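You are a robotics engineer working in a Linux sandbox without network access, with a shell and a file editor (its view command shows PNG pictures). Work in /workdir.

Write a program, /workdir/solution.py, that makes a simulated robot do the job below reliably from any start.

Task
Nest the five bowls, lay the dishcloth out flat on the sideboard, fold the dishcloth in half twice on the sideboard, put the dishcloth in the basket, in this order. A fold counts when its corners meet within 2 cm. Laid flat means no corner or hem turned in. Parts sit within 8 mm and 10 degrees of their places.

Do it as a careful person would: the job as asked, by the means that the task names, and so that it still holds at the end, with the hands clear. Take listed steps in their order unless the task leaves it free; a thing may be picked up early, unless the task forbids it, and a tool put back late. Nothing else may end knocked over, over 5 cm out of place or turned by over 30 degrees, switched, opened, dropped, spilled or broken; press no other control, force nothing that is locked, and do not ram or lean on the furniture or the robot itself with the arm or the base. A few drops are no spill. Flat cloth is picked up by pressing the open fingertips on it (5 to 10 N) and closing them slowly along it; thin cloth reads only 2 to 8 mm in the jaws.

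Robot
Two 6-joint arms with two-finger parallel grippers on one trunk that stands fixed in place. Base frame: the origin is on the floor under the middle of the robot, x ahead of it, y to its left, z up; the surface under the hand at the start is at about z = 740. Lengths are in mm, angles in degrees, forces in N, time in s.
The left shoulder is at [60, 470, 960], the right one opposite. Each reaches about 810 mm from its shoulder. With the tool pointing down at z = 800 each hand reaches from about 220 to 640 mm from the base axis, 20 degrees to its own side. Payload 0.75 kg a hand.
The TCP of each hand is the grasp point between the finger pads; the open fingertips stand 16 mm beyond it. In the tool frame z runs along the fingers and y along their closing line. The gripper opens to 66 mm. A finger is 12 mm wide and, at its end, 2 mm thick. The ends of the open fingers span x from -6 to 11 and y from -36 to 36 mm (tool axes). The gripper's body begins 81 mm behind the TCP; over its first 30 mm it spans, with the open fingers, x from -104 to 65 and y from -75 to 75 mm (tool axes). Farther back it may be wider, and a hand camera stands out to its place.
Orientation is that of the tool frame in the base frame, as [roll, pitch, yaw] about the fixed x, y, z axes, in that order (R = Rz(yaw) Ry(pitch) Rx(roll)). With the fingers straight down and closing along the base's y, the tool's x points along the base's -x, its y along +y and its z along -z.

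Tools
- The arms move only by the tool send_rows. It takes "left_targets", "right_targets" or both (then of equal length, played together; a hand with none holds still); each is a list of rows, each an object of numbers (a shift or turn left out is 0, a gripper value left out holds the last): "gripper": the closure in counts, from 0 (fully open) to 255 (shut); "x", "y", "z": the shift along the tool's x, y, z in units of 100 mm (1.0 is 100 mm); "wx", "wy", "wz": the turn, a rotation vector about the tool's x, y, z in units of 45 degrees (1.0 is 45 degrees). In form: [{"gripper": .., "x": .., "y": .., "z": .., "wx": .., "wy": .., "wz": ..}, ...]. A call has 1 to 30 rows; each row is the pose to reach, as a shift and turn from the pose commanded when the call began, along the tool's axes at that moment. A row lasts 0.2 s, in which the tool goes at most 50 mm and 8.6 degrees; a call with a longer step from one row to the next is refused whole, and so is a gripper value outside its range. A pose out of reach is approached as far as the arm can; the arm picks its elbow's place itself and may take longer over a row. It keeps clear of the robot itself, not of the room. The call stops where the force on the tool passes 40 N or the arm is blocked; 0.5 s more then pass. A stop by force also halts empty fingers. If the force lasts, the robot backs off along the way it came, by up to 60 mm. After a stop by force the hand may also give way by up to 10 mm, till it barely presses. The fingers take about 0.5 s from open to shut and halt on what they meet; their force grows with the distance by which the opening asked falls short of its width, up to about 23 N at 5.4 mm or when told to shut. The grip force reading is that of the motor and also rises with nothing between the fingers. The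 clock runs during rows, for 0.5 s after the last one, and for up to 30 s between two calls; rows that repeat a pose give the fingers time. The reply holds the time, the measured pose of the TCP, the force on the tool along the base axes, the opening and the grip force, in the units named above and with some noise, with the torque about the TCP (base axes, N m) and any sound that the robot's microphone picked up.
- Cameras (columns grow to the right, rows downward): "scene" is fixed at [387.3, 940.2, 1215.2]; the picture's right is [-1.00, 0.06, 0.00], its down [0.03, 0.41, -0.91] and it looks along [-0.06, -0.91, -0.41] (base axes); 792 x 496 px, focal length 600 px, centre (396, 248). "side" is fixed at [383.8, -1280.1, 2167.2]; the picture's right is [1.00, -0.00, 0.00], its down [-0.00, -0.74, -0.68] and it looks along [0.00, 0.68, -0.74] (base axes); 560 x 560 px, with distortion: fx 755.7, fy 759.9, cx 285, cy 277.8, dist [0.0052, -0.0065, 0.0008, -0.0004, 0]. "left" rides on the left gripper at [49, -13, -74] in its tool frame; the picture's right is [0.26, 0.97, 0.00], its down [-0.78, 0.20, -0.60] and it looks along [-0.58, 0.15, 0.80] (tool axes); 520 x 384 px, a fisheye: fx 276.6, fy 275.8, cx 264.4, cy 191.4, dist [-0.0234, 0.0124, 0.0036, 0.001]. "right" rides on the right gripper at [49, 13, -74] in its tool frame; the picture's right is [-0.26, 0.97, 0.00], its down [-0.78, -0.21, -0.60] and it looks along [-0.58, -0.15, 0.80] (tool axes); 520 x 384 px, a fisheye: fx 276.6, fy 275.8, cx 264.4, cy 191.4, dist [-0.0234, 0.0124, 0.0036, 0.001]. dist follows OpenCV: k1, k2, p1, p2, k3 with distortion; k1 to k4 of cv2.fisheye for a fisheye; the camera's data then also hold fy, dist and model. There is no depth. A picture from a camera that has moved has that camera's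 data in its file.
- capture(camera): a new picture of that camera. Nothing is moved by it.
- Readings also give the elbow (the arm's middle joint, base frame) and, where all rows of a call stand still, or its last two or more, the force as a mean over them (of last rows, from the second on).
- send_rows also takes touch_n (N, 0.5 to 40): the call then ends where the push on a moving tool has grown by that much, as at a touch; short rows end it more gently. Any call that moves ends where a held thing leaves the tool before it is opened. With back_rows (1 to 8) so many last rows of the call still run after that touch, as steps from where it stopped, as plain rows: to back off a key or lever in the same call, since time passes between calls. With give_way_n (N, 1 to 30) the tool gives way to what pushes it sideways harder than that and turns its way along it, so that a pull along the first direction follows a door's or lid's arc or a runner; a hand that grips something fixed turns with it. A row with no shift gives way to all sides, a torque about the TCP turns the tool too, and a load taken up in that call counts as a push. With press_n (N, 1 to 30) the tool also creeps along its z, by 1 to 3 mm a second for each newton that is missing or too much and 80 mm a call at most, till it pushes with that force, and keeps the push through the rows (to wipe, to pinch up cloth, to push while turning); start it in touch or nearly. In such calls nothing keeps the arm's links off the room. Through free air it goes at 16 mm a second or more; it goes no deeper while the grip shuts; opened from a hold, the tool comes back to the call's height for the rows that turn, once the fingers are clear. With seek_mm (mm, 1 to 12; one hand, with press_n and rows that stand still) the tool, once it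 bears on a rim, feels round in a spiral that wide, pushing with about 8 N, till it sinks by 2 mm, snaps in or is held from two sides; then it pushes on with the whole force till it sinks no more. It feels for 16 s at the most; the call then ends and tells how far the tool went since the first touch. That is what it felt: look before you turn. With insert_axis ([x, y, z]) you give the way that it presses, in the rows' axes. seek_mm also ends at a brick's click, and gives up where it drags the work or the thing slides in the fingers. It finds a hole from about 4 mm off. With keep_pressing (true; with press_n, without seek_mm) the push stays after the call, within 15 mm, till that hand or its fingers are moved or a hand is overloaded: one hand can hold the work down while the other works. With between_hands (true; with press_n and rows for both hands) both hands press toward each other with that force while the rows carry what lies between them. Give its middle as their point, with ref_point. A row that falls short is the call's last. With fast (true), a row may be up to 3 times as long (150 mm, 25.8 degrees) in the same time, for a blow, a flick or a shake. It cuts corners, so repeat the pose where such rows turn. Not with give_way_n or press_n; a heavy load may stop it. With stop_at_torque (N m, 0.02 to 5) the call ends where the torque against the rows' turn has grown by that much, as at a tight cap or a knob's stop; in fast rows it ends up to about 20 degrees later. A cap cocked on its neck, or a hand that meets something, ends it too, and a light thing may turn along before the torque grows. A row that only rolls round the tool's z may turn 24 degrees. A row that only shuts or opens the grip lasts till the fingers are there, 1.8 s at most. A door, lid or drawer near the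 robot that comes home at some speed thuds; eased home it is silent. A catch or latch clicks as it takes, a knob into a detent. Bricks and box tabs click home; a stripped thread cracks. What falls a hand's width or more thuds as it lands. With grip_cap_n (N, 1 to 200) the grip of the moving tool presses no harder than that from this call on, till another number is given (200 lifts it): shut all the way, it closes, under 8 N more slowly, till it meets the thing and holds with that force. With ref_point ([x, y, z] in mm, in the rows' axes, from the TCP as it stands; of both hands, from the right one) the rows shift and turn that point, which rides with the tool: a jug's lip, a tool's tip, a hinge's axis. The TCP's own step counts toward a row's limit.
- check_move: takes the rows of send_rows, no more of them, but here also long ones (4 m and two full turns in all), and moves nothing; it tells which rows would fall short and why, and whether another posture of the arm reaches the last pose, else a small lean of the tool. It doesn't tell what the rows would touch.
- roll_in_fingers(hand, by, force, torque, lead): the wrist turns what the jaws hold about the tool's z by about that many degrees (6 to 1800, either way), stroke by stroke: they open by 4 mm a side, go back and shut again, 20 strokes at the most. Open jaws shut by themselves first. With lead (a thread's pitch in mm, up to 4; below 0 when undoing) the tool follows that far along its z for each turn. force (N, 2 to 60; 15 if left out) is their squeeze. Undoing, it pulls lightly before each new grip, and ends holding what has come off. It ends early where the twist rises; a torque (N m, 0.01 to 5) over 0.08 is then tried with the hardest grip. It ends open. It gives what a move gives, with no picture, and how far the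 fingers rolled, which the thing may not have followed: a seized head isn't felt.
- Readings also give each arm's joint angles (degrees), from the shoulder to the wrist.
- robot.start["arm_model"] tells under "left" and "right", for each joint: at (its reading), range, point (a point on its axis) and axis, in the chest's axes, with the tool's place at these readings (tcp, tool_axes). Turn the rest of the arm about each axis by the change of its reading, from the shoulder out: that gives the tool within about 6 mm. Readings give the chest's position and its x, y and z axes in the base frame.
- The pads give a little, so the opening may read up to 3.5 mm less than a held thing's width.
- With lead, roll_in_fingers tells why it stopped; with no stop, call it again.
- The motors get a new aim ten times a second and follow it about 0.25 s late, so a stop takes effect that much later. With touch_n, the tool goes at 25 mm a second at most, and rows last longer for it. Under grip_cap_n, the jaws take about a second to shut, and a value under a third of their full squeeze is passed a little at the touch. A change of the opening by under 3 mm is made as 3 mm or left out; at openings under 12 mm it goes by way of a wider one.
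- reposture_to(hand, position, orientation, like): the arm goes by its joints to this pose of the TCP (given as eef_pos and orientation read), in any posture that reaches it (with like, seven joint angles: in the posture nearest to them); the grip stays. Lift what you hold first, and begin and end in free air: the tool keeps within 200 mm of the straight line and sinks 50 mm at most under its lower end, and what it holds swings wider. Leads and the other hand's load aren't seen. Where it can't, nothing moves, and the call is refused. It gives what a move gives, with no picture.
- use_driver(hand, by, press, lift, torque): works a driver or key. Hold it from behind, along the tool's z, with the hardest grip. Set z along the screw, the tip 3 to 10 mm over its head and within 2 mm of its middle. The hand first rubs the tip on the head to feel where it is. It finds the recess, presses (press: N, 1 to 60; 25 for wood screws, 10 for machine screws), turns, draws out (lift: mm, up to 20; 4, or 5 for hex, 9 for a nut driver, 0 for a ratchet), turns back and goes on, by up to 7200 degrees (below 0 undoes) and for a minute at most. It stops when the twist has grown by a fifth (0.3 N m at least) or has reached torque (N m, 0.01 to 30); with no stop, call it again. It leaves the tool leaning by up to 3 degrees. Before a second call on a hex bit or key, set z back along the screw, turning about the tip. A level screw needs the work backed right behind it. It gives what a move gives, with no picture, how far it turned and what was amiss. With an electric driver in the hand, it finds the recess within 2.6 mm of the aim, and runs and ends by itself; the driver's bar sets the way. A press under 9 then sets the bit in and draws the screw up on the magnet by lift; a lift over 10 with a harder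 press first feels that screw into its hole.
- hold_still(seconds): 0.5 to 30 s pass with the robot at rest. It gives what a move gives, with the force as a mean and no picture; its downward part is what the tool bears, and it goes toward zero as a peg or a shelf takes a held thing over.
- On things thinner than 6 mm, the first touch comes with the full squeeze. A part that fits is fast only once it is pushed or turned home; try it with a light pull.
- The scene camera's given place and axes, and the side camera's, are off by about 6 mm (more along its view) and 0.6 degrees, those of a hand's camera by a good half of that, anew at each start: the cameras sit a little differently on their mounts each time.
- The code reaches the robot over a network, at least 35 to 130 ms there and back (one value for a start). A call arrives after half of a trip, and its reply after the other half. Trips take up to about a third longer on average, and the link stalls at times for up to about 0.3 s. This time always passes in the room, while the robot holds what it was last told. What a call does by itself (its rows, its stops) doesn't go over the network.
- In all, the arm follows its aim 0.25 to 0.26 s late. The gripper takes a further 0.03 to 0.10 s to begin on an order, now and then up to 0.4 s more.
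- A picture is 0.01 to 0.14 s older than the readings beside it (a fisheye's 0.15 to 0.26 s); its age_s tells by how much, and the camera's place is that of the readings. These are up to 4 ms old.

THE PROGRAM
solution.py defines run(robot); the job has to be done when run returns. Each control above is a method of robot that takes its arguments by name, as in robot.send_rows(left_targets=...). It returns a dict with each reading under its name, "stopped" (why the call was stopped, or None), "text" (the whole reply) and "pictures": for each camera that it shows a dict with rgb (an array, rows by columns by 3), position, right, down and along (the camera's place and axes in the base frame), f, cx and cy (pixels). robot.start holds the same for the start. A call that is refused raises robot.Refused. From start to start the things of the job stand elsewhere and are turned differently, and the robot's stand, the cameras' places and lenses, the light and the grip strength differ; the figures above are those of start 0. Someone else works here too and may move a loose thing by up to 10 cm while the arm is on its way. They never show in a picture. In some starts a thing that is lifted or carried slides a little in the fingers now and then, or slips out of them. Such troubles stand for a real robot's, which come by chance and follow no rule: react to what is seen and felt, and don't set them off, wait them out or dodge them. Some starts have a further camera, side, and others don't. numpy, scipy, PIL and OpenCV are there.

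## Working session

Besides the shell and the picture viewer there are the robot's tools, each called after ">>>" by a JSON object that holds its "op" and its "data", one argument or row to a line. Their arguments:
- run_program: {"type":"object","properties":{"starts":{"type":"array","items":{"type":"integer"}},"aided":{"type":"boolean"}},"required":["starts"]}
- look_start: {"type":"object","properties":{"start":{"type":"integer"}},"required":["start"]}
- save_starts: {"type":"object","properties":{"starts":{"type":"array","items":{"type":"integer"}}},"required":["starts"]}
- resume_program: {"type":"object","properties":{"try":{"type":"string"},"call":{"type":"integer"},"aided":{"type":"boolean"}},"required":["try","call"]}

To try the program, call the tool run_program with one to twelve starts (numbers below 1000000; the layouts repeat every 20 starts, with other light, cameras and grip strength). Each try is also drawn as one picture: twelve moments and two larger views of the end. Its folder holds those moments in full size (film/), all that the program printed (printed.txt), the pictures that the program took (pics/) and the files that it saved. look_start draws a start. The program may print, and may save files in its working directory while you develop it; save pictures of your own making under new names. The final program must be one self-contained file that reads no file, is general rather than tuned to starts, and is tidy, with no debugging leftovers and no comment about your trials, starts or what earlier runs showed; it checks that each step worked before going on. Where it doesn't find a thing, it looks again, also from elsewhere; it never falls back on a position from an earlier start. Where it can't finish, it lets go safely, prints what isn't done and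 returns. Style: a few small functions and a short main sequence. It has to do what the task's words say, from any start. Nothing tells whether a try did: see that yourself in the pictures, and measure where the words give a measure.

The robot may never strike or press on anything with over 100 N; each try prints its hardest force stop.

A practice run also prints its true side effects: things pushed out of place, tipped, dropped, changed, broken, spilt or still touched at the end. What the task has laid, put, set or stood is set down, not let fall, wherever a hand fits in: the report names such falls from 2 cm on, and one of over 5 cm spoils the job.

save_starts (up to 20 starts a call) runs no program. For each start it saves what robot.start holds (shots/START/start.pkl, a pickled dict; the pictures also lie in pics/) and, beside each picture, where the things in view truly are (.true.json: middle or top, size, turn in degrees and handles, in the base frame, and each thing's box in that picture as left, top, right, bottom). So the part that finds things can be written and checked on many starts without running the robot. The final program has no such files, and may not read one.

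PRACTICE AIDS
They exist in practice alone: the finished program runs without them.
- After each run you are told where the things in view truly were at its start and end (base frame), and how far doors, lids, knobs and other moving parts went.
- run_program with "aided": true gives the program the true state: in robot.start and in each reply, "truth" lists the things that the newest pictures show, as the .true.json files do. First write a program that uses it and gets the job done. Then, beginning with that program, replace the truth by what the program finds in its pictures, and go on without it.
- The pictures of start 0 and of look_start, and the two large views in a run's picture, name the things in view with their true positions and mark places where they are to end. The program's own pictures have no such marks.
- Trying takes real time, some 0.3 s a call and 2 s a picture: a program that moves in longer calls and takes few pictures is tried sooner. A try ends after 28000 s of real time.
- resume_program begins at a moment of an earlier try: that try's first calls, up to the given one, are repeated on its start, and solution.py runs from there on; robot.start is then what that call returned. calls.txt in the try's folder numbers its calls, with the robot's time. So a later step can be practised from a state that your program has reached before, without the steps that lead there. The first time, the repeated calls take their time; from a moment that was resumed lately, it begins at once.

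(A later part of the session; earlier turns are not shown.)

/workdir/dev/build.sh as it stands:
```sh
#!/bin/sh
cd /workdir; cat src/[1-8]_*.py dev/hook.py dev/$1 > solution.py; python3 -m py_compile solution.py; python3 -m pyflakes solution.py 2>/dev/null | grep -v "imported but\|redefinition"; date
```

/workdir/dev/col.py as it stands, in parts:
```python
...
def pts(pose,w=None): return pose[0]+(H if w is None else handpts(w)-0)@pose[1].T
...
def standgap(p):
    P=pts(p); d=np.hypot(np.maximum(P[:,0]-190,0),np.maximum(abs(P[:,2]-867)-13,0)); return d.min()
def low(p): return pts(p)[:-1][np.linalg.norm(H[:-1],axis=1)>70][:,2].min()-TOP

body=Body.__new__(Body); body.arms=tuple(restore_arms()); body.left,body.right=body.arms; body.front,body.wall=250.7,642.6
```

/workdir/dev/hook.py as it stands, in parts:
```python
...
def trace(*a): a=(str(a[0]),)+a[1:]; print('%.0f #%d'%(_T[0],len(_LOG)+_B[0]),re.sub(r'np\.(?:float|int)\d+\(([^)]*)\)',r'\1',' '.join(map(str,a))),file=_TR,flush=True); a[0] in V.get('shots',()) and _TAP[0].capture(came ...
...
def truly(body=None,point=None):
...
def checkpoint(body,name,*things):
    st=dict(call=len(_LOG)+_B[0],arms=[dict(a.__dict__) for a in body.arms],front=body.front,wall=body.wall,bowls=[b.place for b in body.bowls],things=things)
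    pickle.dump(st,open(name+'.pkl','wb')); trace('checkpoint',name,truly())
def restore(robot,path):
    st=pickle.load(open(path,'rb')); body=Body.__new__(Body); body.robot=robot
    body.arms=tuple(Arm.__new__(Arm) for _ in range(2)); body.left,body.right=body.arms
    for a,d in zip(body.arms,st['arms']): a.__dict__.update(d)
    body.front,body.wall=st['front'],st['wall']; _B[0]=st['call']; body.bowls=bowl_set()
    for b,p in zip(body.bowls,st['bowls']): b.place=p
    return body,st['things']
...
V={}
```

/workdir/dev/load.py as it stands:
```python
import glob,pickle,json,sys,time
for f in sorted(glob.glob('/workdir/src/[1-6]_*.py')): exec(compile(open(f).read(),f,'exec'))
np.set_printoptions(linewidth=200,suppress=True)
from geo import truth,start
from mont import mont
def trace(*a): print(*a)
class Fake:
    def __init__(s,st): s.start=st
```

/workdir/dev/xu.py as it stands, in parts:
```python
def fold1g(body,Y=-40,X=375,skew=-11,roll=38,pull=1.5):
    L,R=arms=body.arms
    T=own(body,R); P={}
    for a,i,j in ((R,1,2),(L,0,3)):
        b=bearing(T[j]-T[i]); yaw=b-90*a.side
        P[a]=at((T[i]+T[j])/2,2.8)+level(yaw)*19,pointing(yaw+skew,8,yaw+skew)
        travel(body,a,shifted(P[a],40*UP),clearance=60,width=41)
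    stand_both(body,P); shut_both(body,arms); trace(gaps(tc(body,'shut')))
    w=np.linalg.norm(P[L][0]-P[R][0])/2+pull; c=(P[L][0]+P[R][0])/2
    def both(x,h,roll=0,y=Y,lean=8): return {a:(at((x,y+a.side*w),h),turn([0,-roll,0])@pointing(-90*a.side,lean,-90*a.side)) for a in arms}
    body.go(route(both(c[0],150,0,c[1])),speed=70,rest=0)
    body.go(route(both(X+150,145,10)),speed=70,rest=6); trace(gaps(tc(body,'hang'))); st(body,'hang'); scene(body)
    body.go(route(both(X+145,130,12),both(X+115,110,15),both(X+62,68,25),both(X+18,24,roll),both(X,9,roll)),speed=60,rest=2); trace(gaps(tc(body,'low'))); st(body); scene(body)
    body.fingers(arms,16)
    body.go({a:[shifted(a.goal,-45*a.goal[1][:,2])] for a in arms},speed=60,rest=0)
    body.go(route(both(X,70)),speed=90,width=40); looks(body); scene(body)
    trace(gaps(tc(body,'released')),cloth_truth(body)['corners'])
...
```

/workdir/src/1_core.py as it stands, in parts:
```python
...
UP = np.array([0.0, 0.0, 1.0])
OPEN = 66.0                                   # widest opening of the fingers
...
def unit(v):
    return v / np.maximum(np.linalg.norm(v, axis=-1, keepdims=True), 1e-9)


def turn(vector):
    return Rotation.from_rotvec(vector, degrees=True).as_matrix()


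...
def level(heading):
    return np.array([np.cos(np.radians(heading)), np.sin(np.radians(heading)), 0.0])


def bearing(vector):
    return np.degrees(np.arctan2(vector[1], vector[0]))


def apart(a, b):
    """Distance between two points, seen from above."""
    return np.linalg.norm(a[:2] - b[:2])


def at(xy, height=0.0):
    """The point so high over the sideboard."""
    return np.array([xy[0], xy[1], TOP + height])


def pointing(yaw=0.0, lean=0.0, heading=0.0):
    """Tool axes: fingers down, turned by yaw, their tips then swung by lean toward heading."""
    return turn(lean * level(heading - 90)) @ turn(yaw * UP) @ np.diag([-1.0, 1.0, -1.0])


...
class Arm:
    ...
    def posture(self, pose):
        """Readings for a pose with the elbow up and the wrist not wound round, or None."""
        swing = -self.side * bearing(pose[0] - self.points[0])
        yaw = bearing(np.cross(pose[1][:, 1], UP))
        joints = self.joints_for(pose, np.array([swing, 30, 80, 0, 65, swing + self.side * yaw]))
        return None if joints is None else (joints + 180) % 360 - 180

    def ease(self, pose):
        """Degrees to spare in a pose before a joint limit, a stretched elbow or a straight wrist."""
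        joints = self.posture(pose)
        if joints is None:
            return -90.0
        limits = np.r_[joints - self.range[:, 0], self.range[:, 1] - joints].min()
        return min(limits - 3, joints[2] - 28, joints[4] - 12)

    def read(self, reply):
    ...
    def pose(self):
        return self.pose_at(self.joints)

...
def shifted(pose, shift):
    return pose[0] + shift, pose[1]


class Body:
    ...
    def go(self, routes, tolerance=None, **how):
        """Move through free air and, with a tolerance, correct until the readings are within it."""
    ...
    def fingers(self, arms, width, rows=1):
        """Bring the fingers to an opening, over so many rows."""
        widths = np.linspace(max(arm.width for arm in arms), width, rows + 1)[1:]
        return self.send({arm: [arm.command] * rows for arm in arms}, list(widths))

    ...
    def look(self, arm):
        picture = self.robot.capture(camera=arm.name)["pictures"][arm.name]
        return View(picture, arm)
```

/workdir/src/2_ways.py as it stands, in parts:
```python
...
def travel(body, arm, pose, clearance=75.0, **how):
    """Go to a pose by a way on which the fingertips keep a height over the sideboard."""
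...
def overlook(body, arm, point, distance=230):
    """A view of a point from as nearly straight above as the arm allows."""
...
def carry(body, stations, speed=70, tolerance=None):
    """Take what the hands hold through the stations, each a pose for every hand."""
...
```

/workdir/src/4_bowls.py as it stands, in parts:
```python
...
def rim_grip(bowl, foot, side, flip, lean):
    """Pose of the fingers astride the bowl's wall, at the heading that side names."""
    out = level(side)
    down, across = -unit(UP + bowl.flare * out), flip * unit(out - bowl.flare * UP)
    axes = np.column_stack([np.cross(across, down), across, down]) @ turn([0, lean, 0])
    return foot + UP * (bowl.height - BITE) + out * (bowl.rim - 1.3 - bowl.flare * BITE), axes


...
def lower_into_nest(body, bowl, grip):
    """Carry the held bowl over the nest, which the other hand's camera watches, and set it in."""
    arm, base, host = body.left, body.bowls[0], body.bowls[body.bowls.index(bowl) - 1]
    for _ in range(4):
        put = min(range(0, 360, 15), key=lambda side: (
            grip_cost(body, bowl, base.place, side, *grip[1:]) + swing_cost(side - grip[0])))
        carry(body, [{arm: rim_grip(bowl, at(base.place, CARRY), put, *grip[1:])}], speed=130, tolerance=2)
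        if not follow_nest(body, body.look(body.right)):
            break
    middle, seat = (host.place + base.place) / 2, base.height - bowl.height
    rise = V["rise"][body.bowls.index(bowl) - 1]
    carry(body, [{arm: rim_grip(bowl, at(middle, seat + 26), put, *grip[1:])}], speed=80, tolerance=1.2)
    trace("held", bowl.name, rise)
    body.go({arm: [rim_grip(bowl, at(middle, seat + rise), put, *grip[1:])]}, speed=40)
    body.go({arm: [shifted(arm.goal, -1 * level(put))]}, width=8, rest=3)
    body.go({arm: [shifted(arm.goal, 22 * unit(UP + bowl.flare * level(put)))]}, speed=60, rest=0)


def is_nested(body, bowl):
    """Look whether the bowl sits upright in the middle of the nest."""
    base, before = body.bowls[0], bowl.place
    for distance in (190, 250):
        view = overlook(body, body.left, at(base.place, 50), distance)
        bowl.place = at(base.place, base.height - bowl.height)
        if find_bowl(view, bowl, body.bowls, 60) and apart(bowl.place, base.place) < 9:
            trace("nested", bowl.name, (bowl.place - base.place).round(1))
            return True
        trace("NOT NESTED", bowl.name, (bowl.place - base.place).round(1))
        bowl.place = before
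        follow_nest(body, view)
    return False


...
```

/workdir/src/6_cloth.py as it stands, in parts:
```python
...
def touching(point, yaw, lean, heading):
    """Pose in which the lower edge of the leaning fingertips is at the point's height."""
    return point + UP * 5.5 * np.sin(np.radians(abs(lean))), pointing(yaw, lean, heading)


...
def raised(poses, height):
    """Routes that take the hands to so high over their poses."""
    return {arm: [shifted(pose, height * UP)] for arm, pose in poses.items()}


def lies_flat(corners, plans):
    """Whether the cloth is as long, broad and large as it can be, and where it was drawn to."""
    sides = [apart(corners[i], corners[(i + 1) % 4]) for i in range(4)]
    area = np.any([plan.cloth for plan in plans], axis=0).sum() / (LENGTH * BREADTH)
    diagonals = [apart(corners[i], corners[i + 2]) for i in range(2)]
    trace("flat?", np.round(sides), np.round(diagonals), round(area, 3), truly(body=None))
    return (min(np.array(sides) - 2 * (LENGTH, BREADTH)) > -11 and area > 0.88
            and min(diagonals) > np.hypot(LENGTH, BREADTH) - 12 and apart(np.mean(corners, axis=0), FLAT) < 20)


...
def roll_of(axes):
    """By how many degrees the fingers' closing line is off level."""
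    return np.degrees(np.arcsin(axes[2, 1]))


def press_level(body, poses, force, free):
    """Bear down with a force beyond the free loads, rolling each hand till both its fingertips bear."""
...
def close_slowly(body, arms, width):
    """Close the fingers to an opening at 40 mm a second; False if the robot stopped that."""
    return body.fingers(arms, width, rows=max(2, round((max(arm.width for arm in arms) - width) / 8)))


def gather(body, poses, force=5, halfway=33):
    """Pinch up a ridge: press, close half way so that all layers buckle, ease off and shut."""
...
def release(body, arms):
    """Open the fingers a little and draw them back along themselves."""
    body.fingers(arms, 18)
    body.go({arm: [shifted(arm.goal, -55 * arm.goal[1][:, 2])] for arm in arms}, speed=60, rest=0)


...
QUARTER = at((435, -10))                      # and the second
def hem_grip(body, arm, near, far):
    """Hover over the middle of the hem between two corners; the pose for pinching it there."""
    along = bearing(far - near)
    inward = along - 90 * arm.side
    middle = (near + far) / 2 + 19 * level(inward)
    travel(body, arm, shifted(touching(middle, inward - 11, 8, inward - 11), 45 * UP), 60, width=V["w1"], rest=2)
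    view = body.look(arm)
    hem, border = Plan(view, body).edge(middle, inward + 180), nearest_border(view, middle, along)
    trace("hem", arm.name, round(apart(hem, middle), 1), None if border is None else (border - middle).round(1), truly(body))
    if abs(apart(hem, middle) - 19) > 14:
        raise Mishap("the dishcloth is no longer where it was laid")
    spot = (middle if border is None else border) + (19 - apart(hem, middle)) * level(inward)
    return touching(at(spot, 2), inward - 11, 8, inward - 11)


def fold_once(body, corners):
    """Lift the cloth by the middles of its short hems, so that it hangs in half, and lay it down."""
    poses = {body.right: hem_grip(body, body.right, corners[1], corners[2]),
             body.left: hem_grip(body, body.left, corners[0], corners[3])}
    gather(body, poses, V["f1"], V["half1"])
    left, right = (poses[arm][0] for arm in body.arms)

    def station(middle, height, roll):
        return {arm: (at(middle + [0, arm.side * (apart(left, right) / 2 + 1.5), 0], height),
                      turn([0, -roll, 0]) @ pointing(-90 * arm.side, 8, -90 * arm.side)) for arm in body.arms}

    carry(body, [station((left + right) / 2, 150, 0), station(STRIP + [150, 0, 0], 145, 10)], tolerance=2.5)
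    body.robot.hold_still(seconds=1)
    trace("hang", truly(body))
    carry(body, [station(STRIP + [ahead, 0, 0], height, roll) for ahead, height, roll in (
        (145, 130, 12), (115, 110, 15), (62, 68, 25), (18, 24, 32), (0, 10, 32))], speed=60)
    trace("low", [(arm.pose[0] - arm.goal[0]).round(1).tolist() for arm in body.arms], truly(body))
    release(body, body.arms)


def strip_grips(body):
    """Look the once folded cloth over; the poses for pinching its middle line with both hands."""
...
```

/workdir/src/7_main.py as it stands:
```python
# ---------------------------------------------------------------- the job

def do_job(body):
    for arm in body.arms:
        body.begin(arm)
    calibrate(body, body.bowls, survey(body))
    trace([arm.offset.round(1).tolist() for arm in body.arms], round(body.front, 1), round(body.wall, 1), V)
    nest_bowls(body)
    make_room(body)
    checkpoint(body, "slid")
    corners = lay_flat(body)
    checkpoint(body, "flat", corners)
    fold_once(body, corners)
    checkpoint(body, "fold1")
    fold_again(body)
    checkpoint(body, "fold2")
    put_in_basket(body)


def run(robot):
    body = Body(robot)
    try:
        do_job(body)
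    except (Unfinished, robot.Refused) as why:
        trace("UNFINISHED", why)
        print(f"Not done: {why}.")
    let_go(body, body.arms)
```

View /workdir/v/a.jpg

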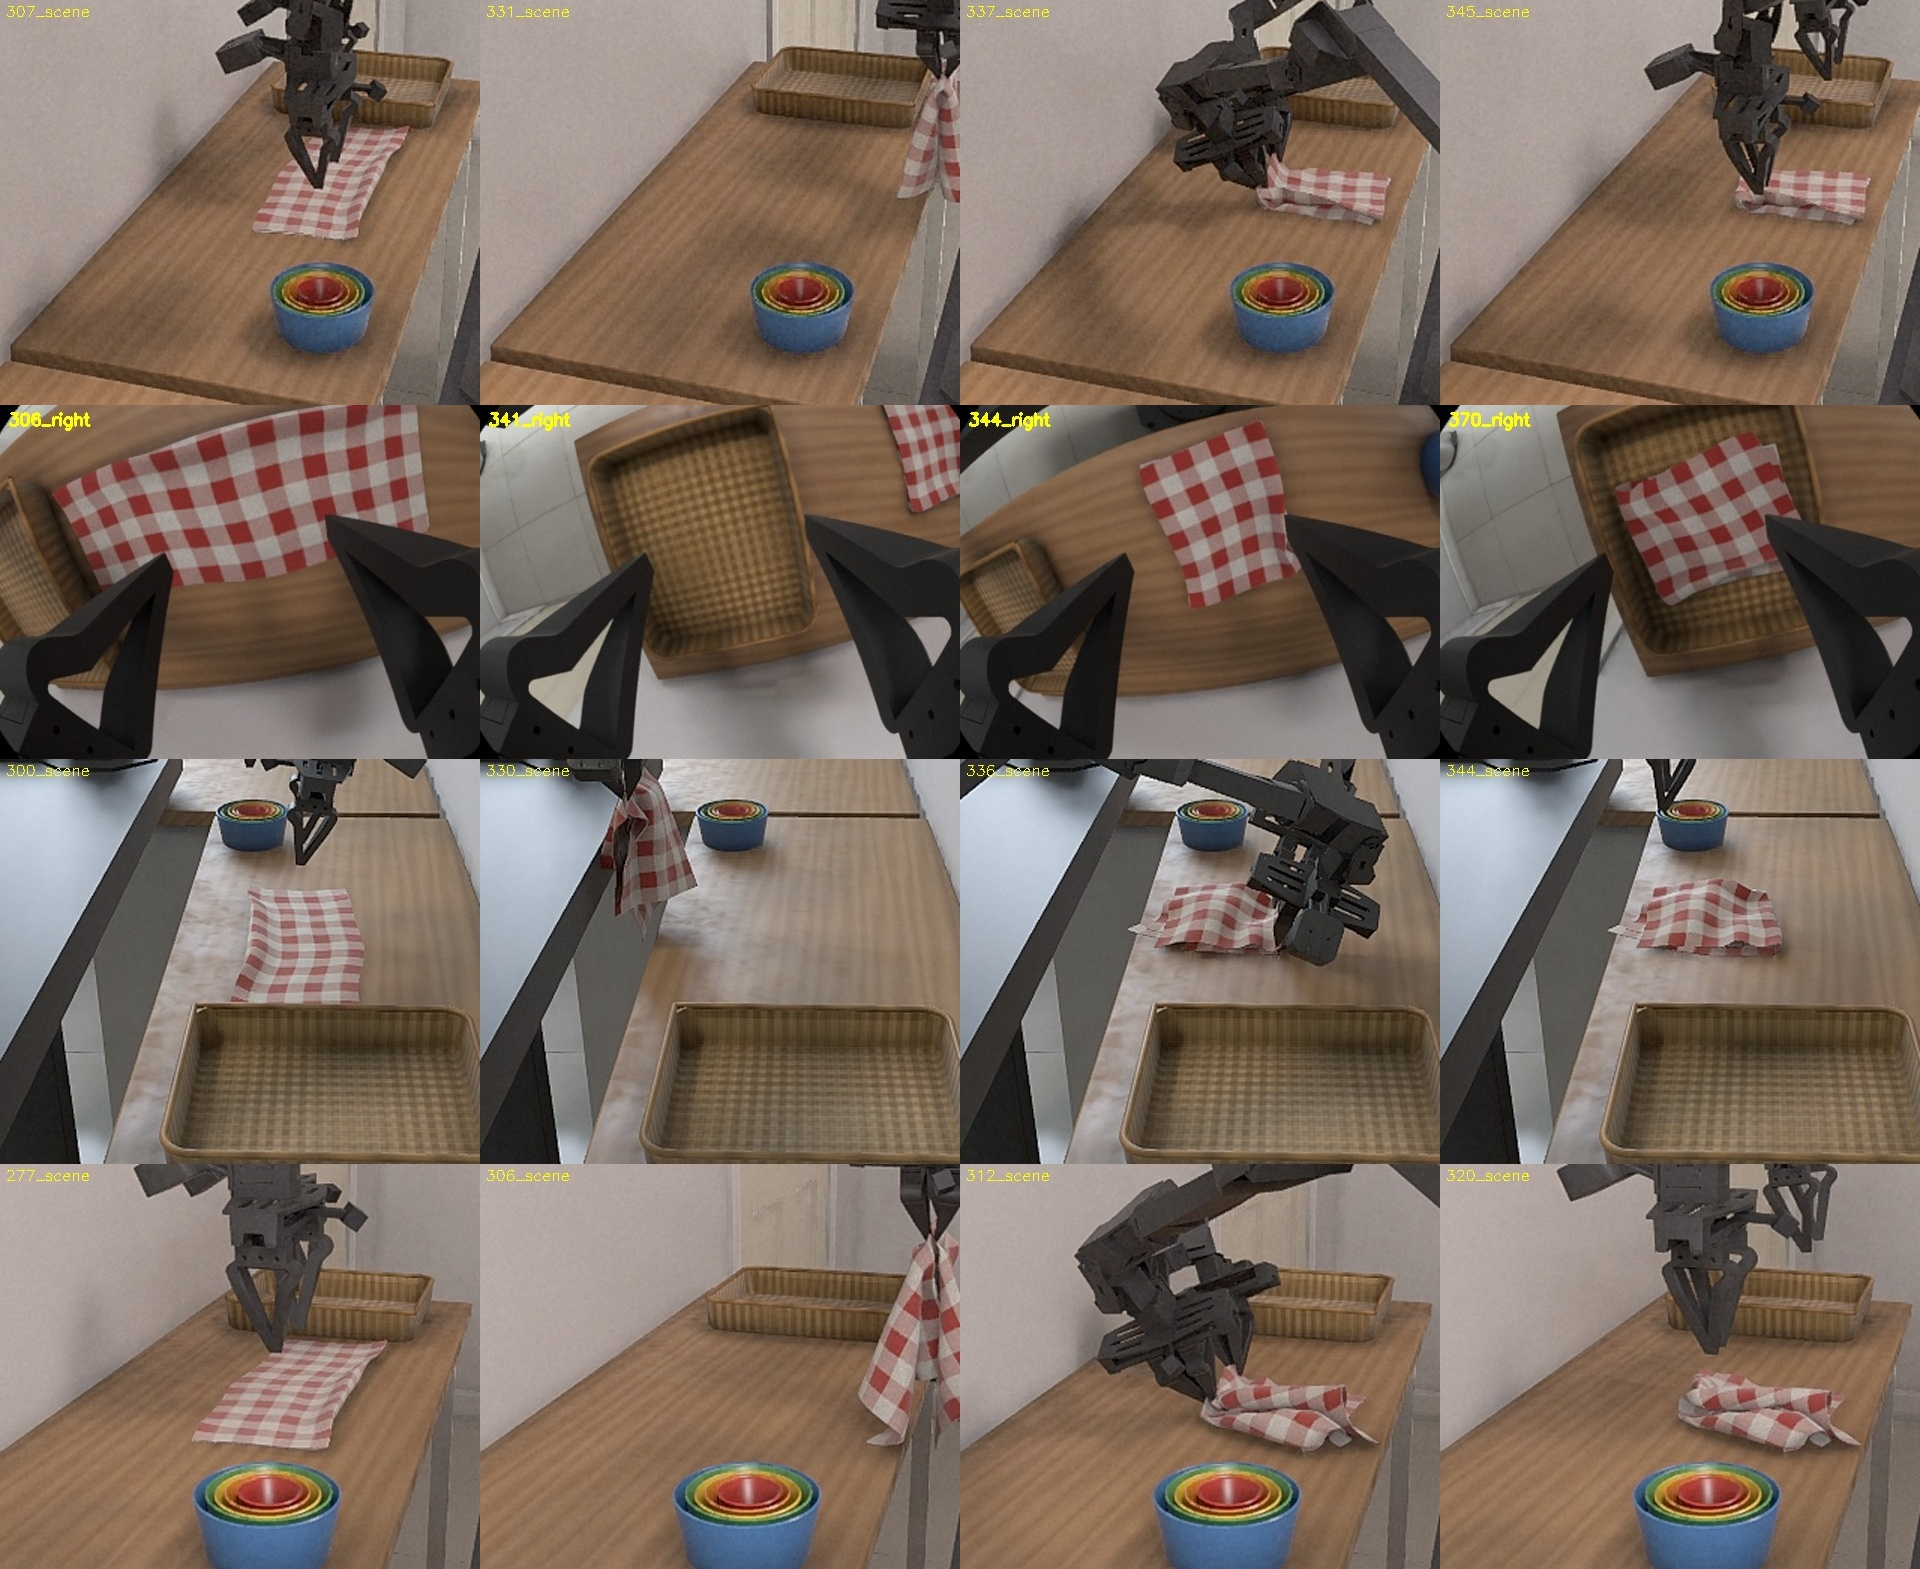

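```bash
cd /workdir && head -1 runs/069_start100/trace.txt; grep -h "checkpoint fold1" runs/070_start1{14,15,22,23,16,19,20}/trace.txt | cut -c1-100; nproc; free -g | head -2; cat dev/col.py | head -40; ls runs | tail -30 | tr '\n' ' '; sed -n 255,266p runs/070_start123/calls.txt | cut -c1-150
```

```text
0 #0 /workdir/runs/069_start100
383 #254 checkpoint fold1 | GAPS [6, 1, 2] [0, 0, 2] NL [471, 139, 741] NR [475, -217, 741] top 758 
362 #249 checkpoint fold1 | GAPS [6, -3, 1] [2, 3, 1] NL [474, 135, 741] NR [475, -225, 741] top 757
335 #234 checkpoint fold1 | GAPS [1, 0, 2] [2, 3, 1] NL [472, 135, 741] NR [471, -225, 741] top 757 
370 #261 checkpoint fold1 | GAPS [4, -2, 1] [2, -1, 2] NL [472, 133, 741] NR [472, -226, 741] top 75
352 #255 checkpoint fold1 | GAPS [-2, -5, 2] [2, -3, 2] NL [465, 137, 741] NR [468, -223, 741] top 7
370 #250 checkpoint fold1 | GAPS [-1, -4, 2] [1, -3, 2] NL [474, 135, 741] NR [474, -224, 741] top 7
353 #246 checkpoint fold1 | GAPS [-1, -4, 2] [4, 1, 2] NL [473, 138, 741] NR [469, -224, 741] top 75
2
               total        used        free      shared  buff/cache   available
Mem:               3           0           3           0           0           3
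from load import *
import pickle, itertools
from scipy.spatial import cKDTree
def restore_arms(path='/workdir/runs/020_start18/moved.pkl'):
    st=pickle.load(open(path,'rb')); arms=[Arm.__new__(Arm) for _ in range(2)]
    for a,d in zip(arms,st['arms']): a.__dict__.update(d); a.offset=a.offset*0
    return arms
def box(x,y,z,s=12):
    g=[np.linspace(a,b,max(2,int(abs(b-a)/s)+1)) for a,b in (x,y,z)]
    P=np.array(list(itertools.product(*g))); on=sum(((P[:,i]==g[i][0])|(P[:,i]==g[i][-1])) for i in range(3))>0
    return P[on]
def handpts(w=4):
    P=[box((-37,37),(-75,75),(-65,-105)),box((-106,-37),(-24,24),(-92,-140)),box((37,67),(-28,28),(-60,-100))]
    P.append(np.array([(40*np.cos(t),40*np.sin(t),z) for t in np.arange(0,6.28,.35) for z in range(-105,-230,-12)]))
    for z in range(16,-60,-8):
        k=(16-z)/70; P.append(box((-2-15*k,10+20*k),(-w/2-2-28*k,w/2+2+28*k),(z,z-.1)))
    return np.vstack(P)-TIP
H=handpts()
def pts(pose,w=None): return pose[0]+(H if w is None else handpts(w)-0)@pose[1].T
def gap(p,q): return cKDTree(pts(p)).query(pts(q))[0].min()
def standgap(p):
    P=pts(p); d=np.hypot(np.maximum(P[:,0]-190,0),np.maximum(abs(P[:,2]-867)-13,0)); return d.min()
def low(p): return pts(p)[:-1][np.linalg.norm(H[:-1],axis=1)>70][:,2].min()-TOP

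body=Body.__new__(Body); body.arms=tuple(restore_arms()); body.left,body.right=body.arms; body.front,body.wall=250.7,642.6
063_start18 064_start18 065_start18 066_start18 067_start18 068_start18 069_start100 069_start101 069_start102 069_start103 069_start104 069_start105 069_start106 069_start107 069_start108 069_start109 069_start110 069_start111 070_start112 070_start113 070_start114 070_start115 070_start116 070_start117 070_start118 070_start119 070_start120 070_start121 070_start122 070_start123 255 362.4 s send_rows
256 364.2 s send_rows
257 366.1 s send_rows
258 367.2 s send_rows
259 367.3 s capture
260 368.5 s send_rows
261 370.2 s send_rows
262 374.4 s send_rows
263 374.4 s capture
264 378.8 s send_rows
265 378.8 s capture
266 380.6 s send_rows
```

```bash
cd /workdir/dev && cat > t4.py <<'E'
from col import *
L,R=body.arms
def show(tag,pl,pr,wl=66,wr=66):
    g=cKDTree(pts(pl,wl)).query(pts(pr,wr))[0].min()
    print(tag,'gap %.0f'%g,'easeL %.0f easeR %.0f'%(L.ease(pl),R.ease(pr)),'low %.0f %.0f'%(low(pl),low(pr)),'stand %.0f %.0f'%(standgap(pl),standgap(pr)))
yc=-45
show('now',touching(at((372,yc),4),0,33,0),touching(at((462,yc),4),0,3,0))
for lean in (35,40,45):
  for flip in (0,180):
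    for d in (46,20):
        show('push lean %d flip %d d %d'%(lean,flip,d),touching(at((420,yc+d),4),-90+flip,lean,-90),touching(at((420,yc-d),4),90-flip,lean,90))
for pr,rr in ((3,0),(10,0),(0,15),(5,15),(0,25)):
  for pl,rl in ((33,0),(40,0),(45,0),(35,15),(35,25),(25,25)):
    PL=at((365,yc),7),turn([-rl,0,0])@pointing(0,pl,0); PR=at((455,yc),7),turn([rr,0,0])@pointing(0,pr,0)
    show('grip R%d/%d L%d/%d'%(pr,rr,pl,rl),PL,PR,50,50)
E
python3 t4.py
```

```text
now gap 12 easeL 9 easeR 5 low 36 67 stand 44 203
push lean 35 flip 0 d 46 gap 36 easeL 18 easeR 22 low 33 33 stand 155 155
push lean 35 flip 0 d 20 gap 2 easeL 15 easeR 22 low 33 33 stand 155 155
push lean 35 flip 180 d 46 gap 75 easeL 18 easeR 22 low 33 33 stand 155 155
push lean 35 flip 180 d 20 gap 23 easeL 15 easeR 21 low 33 33 stand 155 155
push lean 40 flip 0 d 46 gap 63 easeL 18 easeR 23 low 25 25 stand 155 155
push lean 40 flip 0 d 20 gap 11 easeL 15 easeR 22 low 25 25 stand 155 155
push lean 40 flip 180 d 46 gap 82 easeL 18 easeR 23 low 20 20 stand 155 155
push lean 40 flip 180 d 20 gap 30 easeL 15 easeR 22 low 20 20 stand 155 155
push lean 45 flip 0 d 46 gap 84 easeL 18 easeR 25 low 17 17 stand 155 155
push lean 45 flip 0 d 20 gap 32 easeL 15 easeR 23 low 17 17 stand 155 155
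push lean 45 flip 180 d 46 gap 83 easeL 18 easeR 24 low 7 7 stand 155 155
push lean 45 flip 180 d 20 gap 31 easeL 15 easeR 23 low 7 7 stand 155 155
grip R3/0 L33/0 gap 13 easeL 10 easeR 7 low 36 70 stand 38 196
grip R3/0 L40/0 gap 31 easeL 9 easeR 7 low 24 70 stand 12 196
grip R3/0 L45/0 gap 43 easeL 9 easeR 7 low 16 70 stand 0 196
grip R3/0 L35/15 gap 20 easeL 17 easeR 7 low 25 70 stand 28 196
grip R3/0 L35/25 gap 26 easeL 13 easeR 7 low 18 70 stand 21 196
grip R3/0 L25/25 gap 8 easeL 8 easeR 7 low 29 70 stand 59 196
grip R10/0 L33/0 gap 1 easeL 10 easeR 11 low 36 66 stand 38 182
grip R10/0 L40/0 gap 12 easeL 9 easeR 11 low 24 66 stand 12 182
grip R10/0 L45/0 gap 24 easeL 9 easeR 11 low 16 66 stand 0 182
grip R10/0 L35/15 gap 5 easeL 17 easeR 11 low 25 66 stand 28 182
grip R10/0 L35/25 gap 19 easeL 13 easeR 11 low 18 66 stand 21 182
grip R10/0 L25/25 gap 7 easeL 8 easeR 11 low 29 66 stand 59 182
grip R0/15 L33/0 gap 23 easeL 10 easeR 14 low 36 61 stand 38 202
grip R0/15 L40/0 gap 34 easeL 9 easeR 14 low 24 61 stand 12 202
grip R0/15 L45/0 gap 43 easeL 9 easeR 14 low 16 61 stand 0 202
grip R0/15 L35/15 gap 30 easeL 17 easeR 14 low 25 61 stand 28 202
grip R0/15 L35/25 gap 31 easeL 13 easeR 14 low 18 61 stand 21 202
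grip R0/15 L25/25 gap 6 easeL 8 easeR 14 low 29 61 stand 59 202
grip R5/15 L33/0 gap 10 easeL 10 easeR 16 low 36 59 stand 38 192
grip R5/15 L40/0 gap 28 easeL 9 easeR 16 low 24 59 stand 12 192
grip R5/15 L45/0 gap 40 easeL 9 easeR 16 low 16 59 stand 0 192
grip R5/15 L35/15 gap 23 easeL 17 easeR 16 low 25 59 stand 28 192
grip R5/15 L35/25 gap 23 easeL 13 easeR 16 low 18 59 stand 21 192
grip R5/15 L25/25 gap 8 easeL 8 easeR 16 low 29 59 stand 59 192
grip R0/25 L33/0 gap 25 easeL 10 easeR 17 low 36 49 stand 38 202
grip R0/25 L40/0 gap 35 easeL 9 easeR 17 low 24 49 stand 12 202
grip R0/25 L45/0 gap 44 easeL 9 easeR 17 low 16 49 stand 0 202
grip R0/25 L35/15 gap 31 easeL 17 easeR 17 low 25 49 stand 28 202
grip R0/25 L35/25 gap 39 easeL 13 easeR 17 low 18 49 stand 21 202
grip R0/25 L25/25 gap 20 easeL 8 easeR 17 low 29 49 stand 59 202
```

```bash
cd /workdir/dev && cat > t4.py <<'E'
from col import *
L,R=body.arms
def show(tag,pl,pr,wl=66,wr=66):
    g=cKDTree(pts(pl,wl)).query(pts(pr,wr))[0].min()
    print(tag,'gap %.0f'%g,'easeL %.0f easeR %.0f'%(L.ease(pl),R.ease(pr)),'low %.0f %.0f'%(low(pl),low(pr)),'stand %.0f %.0f'%(standgap(pl),standgap(pr)),L.posture(pl).round()[3:])
yc=-45
for pr,rr in ((3,0),(10,0),(10,10)):
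  for pl,rl in ((25,0),(30,0),(35,0),(28,12)):
    PL=at((365,yc),7),turn([-rl,0,0])@pointing(180,pl,0); PR=at((455,yc),7),turn([rr,0,0])@pointing(0,pr,0)
    show('grip R%d/%d L%d/%d'%(pr,rr,pl,rl),PL,PR,60,60)
for yaw in (90,-90):
  for pl,rl in ((20,20),(30,20),(20,35),(30,35)):
    PL=at((345,yc),7),turn([-rl,0,0])@pointing(yaw,pl,0); PR=at((455,yc),7),pointing(0,10,0)
    show('flange yaw %d L%d/%d'%(yaw,pl,rl),PL,PR,40,60)
for z in (30,100,195):
  for x in (455,430,400):
    print(z,x,[round(R.ease((at((x,yc),z),pointing(0,p,0)))) for p in (0,10,20)],[round(L.ease((at((x-90,yc),z),pointing(180,p,0)))) for p in (15,25,35)])
E
python3 t4.py
```

```text
grip R3/0 L25/0 gap 5 easeL 9 easeR 7 low 57 70 stand 15 196 [-28.  58. -99.]
grip R3/0 L30/0 gap 5 easeL 10 easeR 7 low 46 70 stand 24 196 [-34.  56. -93.]
grip R3/0 L35/0 gap 13 easeL 10 easeR 7 low 33 70 stand 24 196 [-41.  55. -86.]
grip R3/0 L28/12 gap 7 easeL 16 easeR 7 low 43 70 stand 18 196 [-36.  39. -85.]
grip R10/0 L25/0 gap 2 easeL 9 easeR 11 low 57 66 stand 15 182 [-28.  58. -99.]
grip R10/0 L30/0 gap 6 easeL 10 easeR 11 low 46 66 stand 24 182 [-34.  56. -93.]
grip R10/0 L35/0 gap 5 easeL 10 easeR 11 low 33 66 stand 24 182 [-41.  55. -86.]
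grip R10/0 L28/12 gap 6 easeL 16 easeR 11 low 43 66 stand 18 182 [-36.  39. -85.]
grip R10/10 L25/0 gap 3 easeL 9 easeR 17 low 57 60 stand 15 182 [-28.  58. -99.]
grip R10/10 L30/0 gap 6 easeL 10 easeR 17 low 46 60 stand 24 182 [-34.  56. -93.]
grip R10/10 L35/0 gap 4 easeL 10 easeR 17 low 33 60 stand 24 182 [-41.  55. -86.]
grip R10/10 L28/12 gap 7 easeL 16 easeR 17 low 43 60 stand 18 182 [-36.  39. -85.]
flange yaw 90 L20/20 gap 3 easeL -4 easeR 11 low 41 66 stand 45 182 [-23.  26. 176.]
flange yaw 90 L30/20 gap 3 easeL 15 easeR 11 low 24 66 stand 22 182 [ -50.   27. -155.]
flange yaw 90 L20/35 gap 4 easeL -9 easeR 11 low 21 66 stand 46 182 [ -56.    3. -147.]
flange yaw 90 L30/35 gap 8 easeL 3 easeR 11 low 11 66 stand 10 182 [-104.   15.  -95.]
flange yaw -90 L20/20 gap 4 easeL 16 easeR 11 low 43 66 stand 44 182 [-22.  28.  -4.]
flange yaw -90 L30/20 gap 6 easeL 17 easeR 11 low 26 66 stand 23 182 [-48.  29.  23.]
flange yaw -90 L20/35 gap 3 easeL -8 easeR 11 low 21 66 stand 45 182 [-43.   4.  21.]
flange yaw -90 L30/35 gap 9 easeL 3 easeR 11 low 13 66 stand 12 182 [-99.  15.  79.]
30 455 [6, 13, 17] [9, 12, 12]
30 430 [11, 17, 20] [12, 14, 14]
30 400 [16, 21, 23] [15, 16, 15]
100 455 [9, 19, 24] [14, 18, 19]
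100 430 [16, 23, 27] [18, 20, 21]
100 400 [22, 27, 30] [20, 22, 22]
195 455 [-90, 11, 26] [1, 16, 25]
195 430 [3, 21, 32] [10, 21, 27]
195 400 [18, 30, 36] [18, 26, 29]
```

```bash
cd /workdir && python3 - <<'E'
p='src/4_bowls.py'; s=open(p).read()
a=s.index('    middle, seat = (host.place'); b=s.index('def is_nested')
s=s[:a]+'''    middle, seat = (host.place + base.place) / 2 + level(put), base.height - bowl.height
    carry(body, [{arm: rim_grip(bowl, at(middle, seat + 26), put, *grip[1:])}], speed=80, tolerance=1.2)
    trace("held", bowl.name, 11)
    body.go({arm: [rim_grip(bowl, at(middle, seat + 11), put, *grip[1:])]}, speed=40)
    body.fingers([arm], 8, rows=3)
    body.go({arm: [shifted(arm.goal, 22 * unit(UP + bowl.flare * level(put)))]}, speed=60, rest=0)


'''+s[b:]
open(p,'w').write(s)
p='src/6_cloth.py'; s=open(p).read()
s=s.replace('width=V["w1"]','width=41').replace('gather(body, poses, V["f1"], V["half1"])','gather(body, poses, 9, 0)').replace("area > 0.88","area > 0.91")
open(p,'w').write(s)
p='src/7_main.py'; s=open(p).read()
s=s.replace("round(body.wall, 1), V)","round(body.wall, 1))")
open(p,'w').write(s)
E
cat >> dev/hook.py <<'E'
def here(): return int(os.getcwd().split('start')[-1].split('_')[0].split('/')[0])
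def resumed(robot,batch,name):
    trace(os.getcwd(),time.time()); return restore(robot,'/workdir/runs/%s_start%d/%s.pkl'%(batch,here(),name))
E
cat > dev/n2.py <<'E'
def vary(robot): V['shots']=('arch','shut','up','hang','low')
def ruck(body, spot, heading, span=46, stroke=24, force=4):
    poses={arm:touching(spot+arm.side*span*level(heading+90),heading+90*arm.side,39,heading-90*arm.side) for arm in body.arms}
    for arm in (body.right,body.left):
        travel(body,arm,shifted(poses[arm],np.array([0,20*arm.side,45])),clearance=60,width=OPEN,rest=0)
    body.go(raised(poses,14),speed=80,tolerance=1.2)
    body.go(raised(poses,4),speed=30)
    free={arm:arm.load for arm in body.arms}
    press_level(body,poses,force,free)
    body.go({arm:[shifted(arm.goal,-arm.side*stroke*level(heading+90))] for arm in body.arms},press=force*0.7,speed=25,rest=2)
    trace('arch',[((arm.pose[0]-spot).round(1).tolist(),round(arm.load-free[arm],1),round(roll_of(arm.pose[1]),2)) for arm in body.arms],truly(body))
    body.look(body.left); body.look(body.right)
    body.go({arm:[shifted(arm.goal,UP*12),shifted(arm.goal,np.array([0,25*arm.side,60]))] for arm in body.arms},speed=60,rest=0)
def main(robot):
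    body,_=resumed(robot,'070','fold1')
    left,right=body.arms
    poses=strip_grips(body)
    far,near=poses[right][0],poses[left][0]
    heading=0
    spot=at(far-[38,0,0],4)
    ruck(body,spot,heading)
    travel(body,left,(at((360,150),100),pointing(0,30,0)),rest=0)
    overlook(body,right,spot,200)
    trace('arch',truly(body))
    P={right:(at(far,11),turn([12,0,0])@pointing(0,0,0)),left:(at((near[0],far[1]),12),turn([-12,0,0])@pointing(0,35,0))}
    travel(body,right,shifted(P[right],45*UP),clearance=70,width=60)
    body.go({left:[shifted(P[left],np.array([0,100,60])),shifted(P[left],45*UP)]},speed=90,width=60)
    body.go(raised(P,0),speed=50,tolerance=1.5)
    close_slowly(body,body.arms,0)
    trace('shut',[a.width for a in body.arms],truly(body))
    body.look(left); body.look(right)
    near,far=P[left][0],P[right][0]
    middle,facing=(near+far)/2,bearing(far-near)
    def station(xy, height, heading, left_lean, right_lean, roll=0, spread=0):
        reach = (apart(near, far) / 2 + 1.5) * level(heading)
        return {arm: (at(xy, height) - arm.side * reach, turn([0, roll, 0]) @ turn(-arm.side*spread*level(heading)) @ pointing(heading, lean, heading))
                for arm, lean in ((left, left_lean), (right, right_lean))}
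    x, y, gap = *QUARTER[:2], body.front - 19
    carry(body,[station(middle,30,facing,35,0,0,12),station(middle-[10,0,0],90,facing,35,0,0,12)])
    trace('up',truly(body))
    carry(body,[station(middle - [40, 0, 0], 180, facing - 15, 33, -2,0,9), station((360, y - 25), 180, -45, 30, -10,0,5),
                 station((320, y - 10), 180, -70, 28, -20), station((gap, y), 180, -90, 26, -24)], tolerance=2.5)
    body.robot.hold_still(seconds=1)
    trace("hang", truly(body))
    carry(body, [station((ahead, y), height, -90, 26, -24, roll) for ahead, height, roll in (
        (gap, 115, 0), (290, 70, 15), (340, 35, 24), (x - 25, 14, 24), (x-10, 11, 24))], speed=60)
    trace("low", truly(body))
    release(body, body.arms)
    checkpoint(body,'fold2')
    travel(body,left,(at((360,200),150),pointing()),rest=0)
    overlook(body,right,at((370,-10)),260)
    trace('low',time.time())
E
sh dev/build.sh n2.py
```

```text
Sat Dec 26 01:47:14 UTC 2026
```

>>> {"op": "resume_program", "data": {
  "try": "070_start122",
  "call": 234,
  "aided": true
}}

```text
start 122: the program ran to its end; ended at 368 s after 20 calls; force stops 1, the hardest at 40 N; side effects: cloth basket tipped; cloth basket was pushed out of place; cloth basket is still touched; dish cloth is still touched; picture: runs/071_start122/film.png
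truly, at the start (base frame, mm): blue prep bowl middle [339.0, 320.0, 765.0], turned -74.0 degrees; green prep bowl middle [574.0, 368.0, 763.0], turned -90.0 degrees; yellow prep bowl middle [465.0, 355.0, 761.0], turned -100.0 degrees; orange prep bowl middle [436.0, 149.0, 759.0], turned -88.0 degrees; red prep bowl middle [561.0, 210.0, 757.0], turned -98.0 degrees; dishcloth middle [417.0, -28.0, 753.0], its own corners [[337.0, 77.0, 741.0], [332.0, -116.0, 741.0], [520.0, -131.0, 751.0], [513.0, 60.0, 741.0]], 40% lying open; sideboard top [448.0, -30.0, 740.0], turned 90.0 degrees; cloth basket top [440.0, -355.0, 744.0], turned -90.0 degrees; basket middle [440.0, -355.0, 762.0], turned -90.0 degrees
truly, at the end (base frame, mm): blue prep bowl middle [339.0, 321.0, 765.0], turned -73.0 degrees; green prep bowl middle [338.0, 318.0, 767.0], turned -163.0 degrees; yellow prep bowl middle [338.0, 322.0, 769.0], turned -98.0 degrees; orange prep bowl middle [338.0, 320.0, 771.0], turned -84.0 degrees; red prep bowl middle [338.0, 318.0, 773.0], turned 169.0 degrees; dishcloth middle [415.0, -57.0, 743.0], its own corners [[476.0, 114.0, 741.0], [481.0, -223.0, 741.0], [483.0, -220.0, 742.0], [477.0, 114.0, 743.0]], 49% lying open; sideboard top [448.0, -30.0, 740.0], turned 90.0 degrees; cloth basket top [433.0, -322.0, 826.0], turned -92.0 degrees; basket middle [433.0, -307.0, 837.0], turned -92.0 degrees
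s},press=force*0.7,speed=25,rest=2)
    ~~~~~~~^^^^^^^^^^^^^^^^^^^^^^^^^^^^^^^^^^^^^^^^^^^^^^^^^^^^^^^^^^^^^^^^^^^^^^^^^^^^^^^^^^^^^^^^^^^^^^^^^^^^^^^^^^^^^^^^^^^
  File "solution.py", line 269, in go
    raise Mishap("an arm was stopped on its way")
<run_path>.Mishap: an arm was stopped on its way
```

>>> {"op": "resume_program", "data": {
  "try": "070_start115",
  "call": 249,
  "aided": true
}}

```text
start 115: the program ran to its end; ended at 472 s after 64 calls; force stops 0; side effects: none; picture: runs/072_start115/film.png
truly, at the start (base frame, mm): blue prep bowl middle [358.0, 226.0, 765.0], turned -93.0 degrees; green prep bowl middle [552.0, 358.0, 763.0], turned -93.0 degrees; yellow prep bowl middle [417.0, 358.0, 761.0], turned -78.0 degrees; orange prep bowl middle [481.0, 238.0, 759.0], turned -82.0 degrees; red prep bowl middle [537.0, 131.0, 757.0], turned -105.0 degrees; dishcloth middle [417.0, -28.0, 753.0], its own corners [[337.0, 77.0, 741.0], [332.0, -116.0, 741.0], [520.0, -131.0, 751.0], [513.0, 60.0, 741.0]], 40% lying open; sideboard top [448.0, -30.0, 740.0], turned 90.0 degrees; cloth basket top [440.0, -355.0, 744.0], turned -90.0 degrees; basket middle [440.0, -355.0, 762.0], turned -90.0 degrees
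truly, at the end (base frame, mm): blue prep bowl middle [359.0, 317.0, 765.0], turned -94.0 degrees; green prep bowl middle [360.0, 319.0, 767.0], turned -97.0 degrees; yellow prep bowl middle [358.0, 318.0, 769.0], turned -82.0 degrees; orange prep bowl middle [359.0, 321.0, 771.0], turned -55.0 degrees; red prep bowl middle [360.0, 319.0, 773.0], turned -170.0 degrees; dishcloth middle [336.0, 28.0, 747.0], its own corners [[228.0, 80.0, 741.0], [216.0, 124.0, 737.0], [254.0, -94.0, 741.0], [295.0, -40.0, 741.0]], 41% lying open; sideboard top [448.0, -30.0, 740.0], turned 90.0 degrees; cloth basket top [438.0, -385.0, 744.0], turned -88.0 degrees; basket middle [438.0, -385.0, 762.0], turned -88.0 degrees
```

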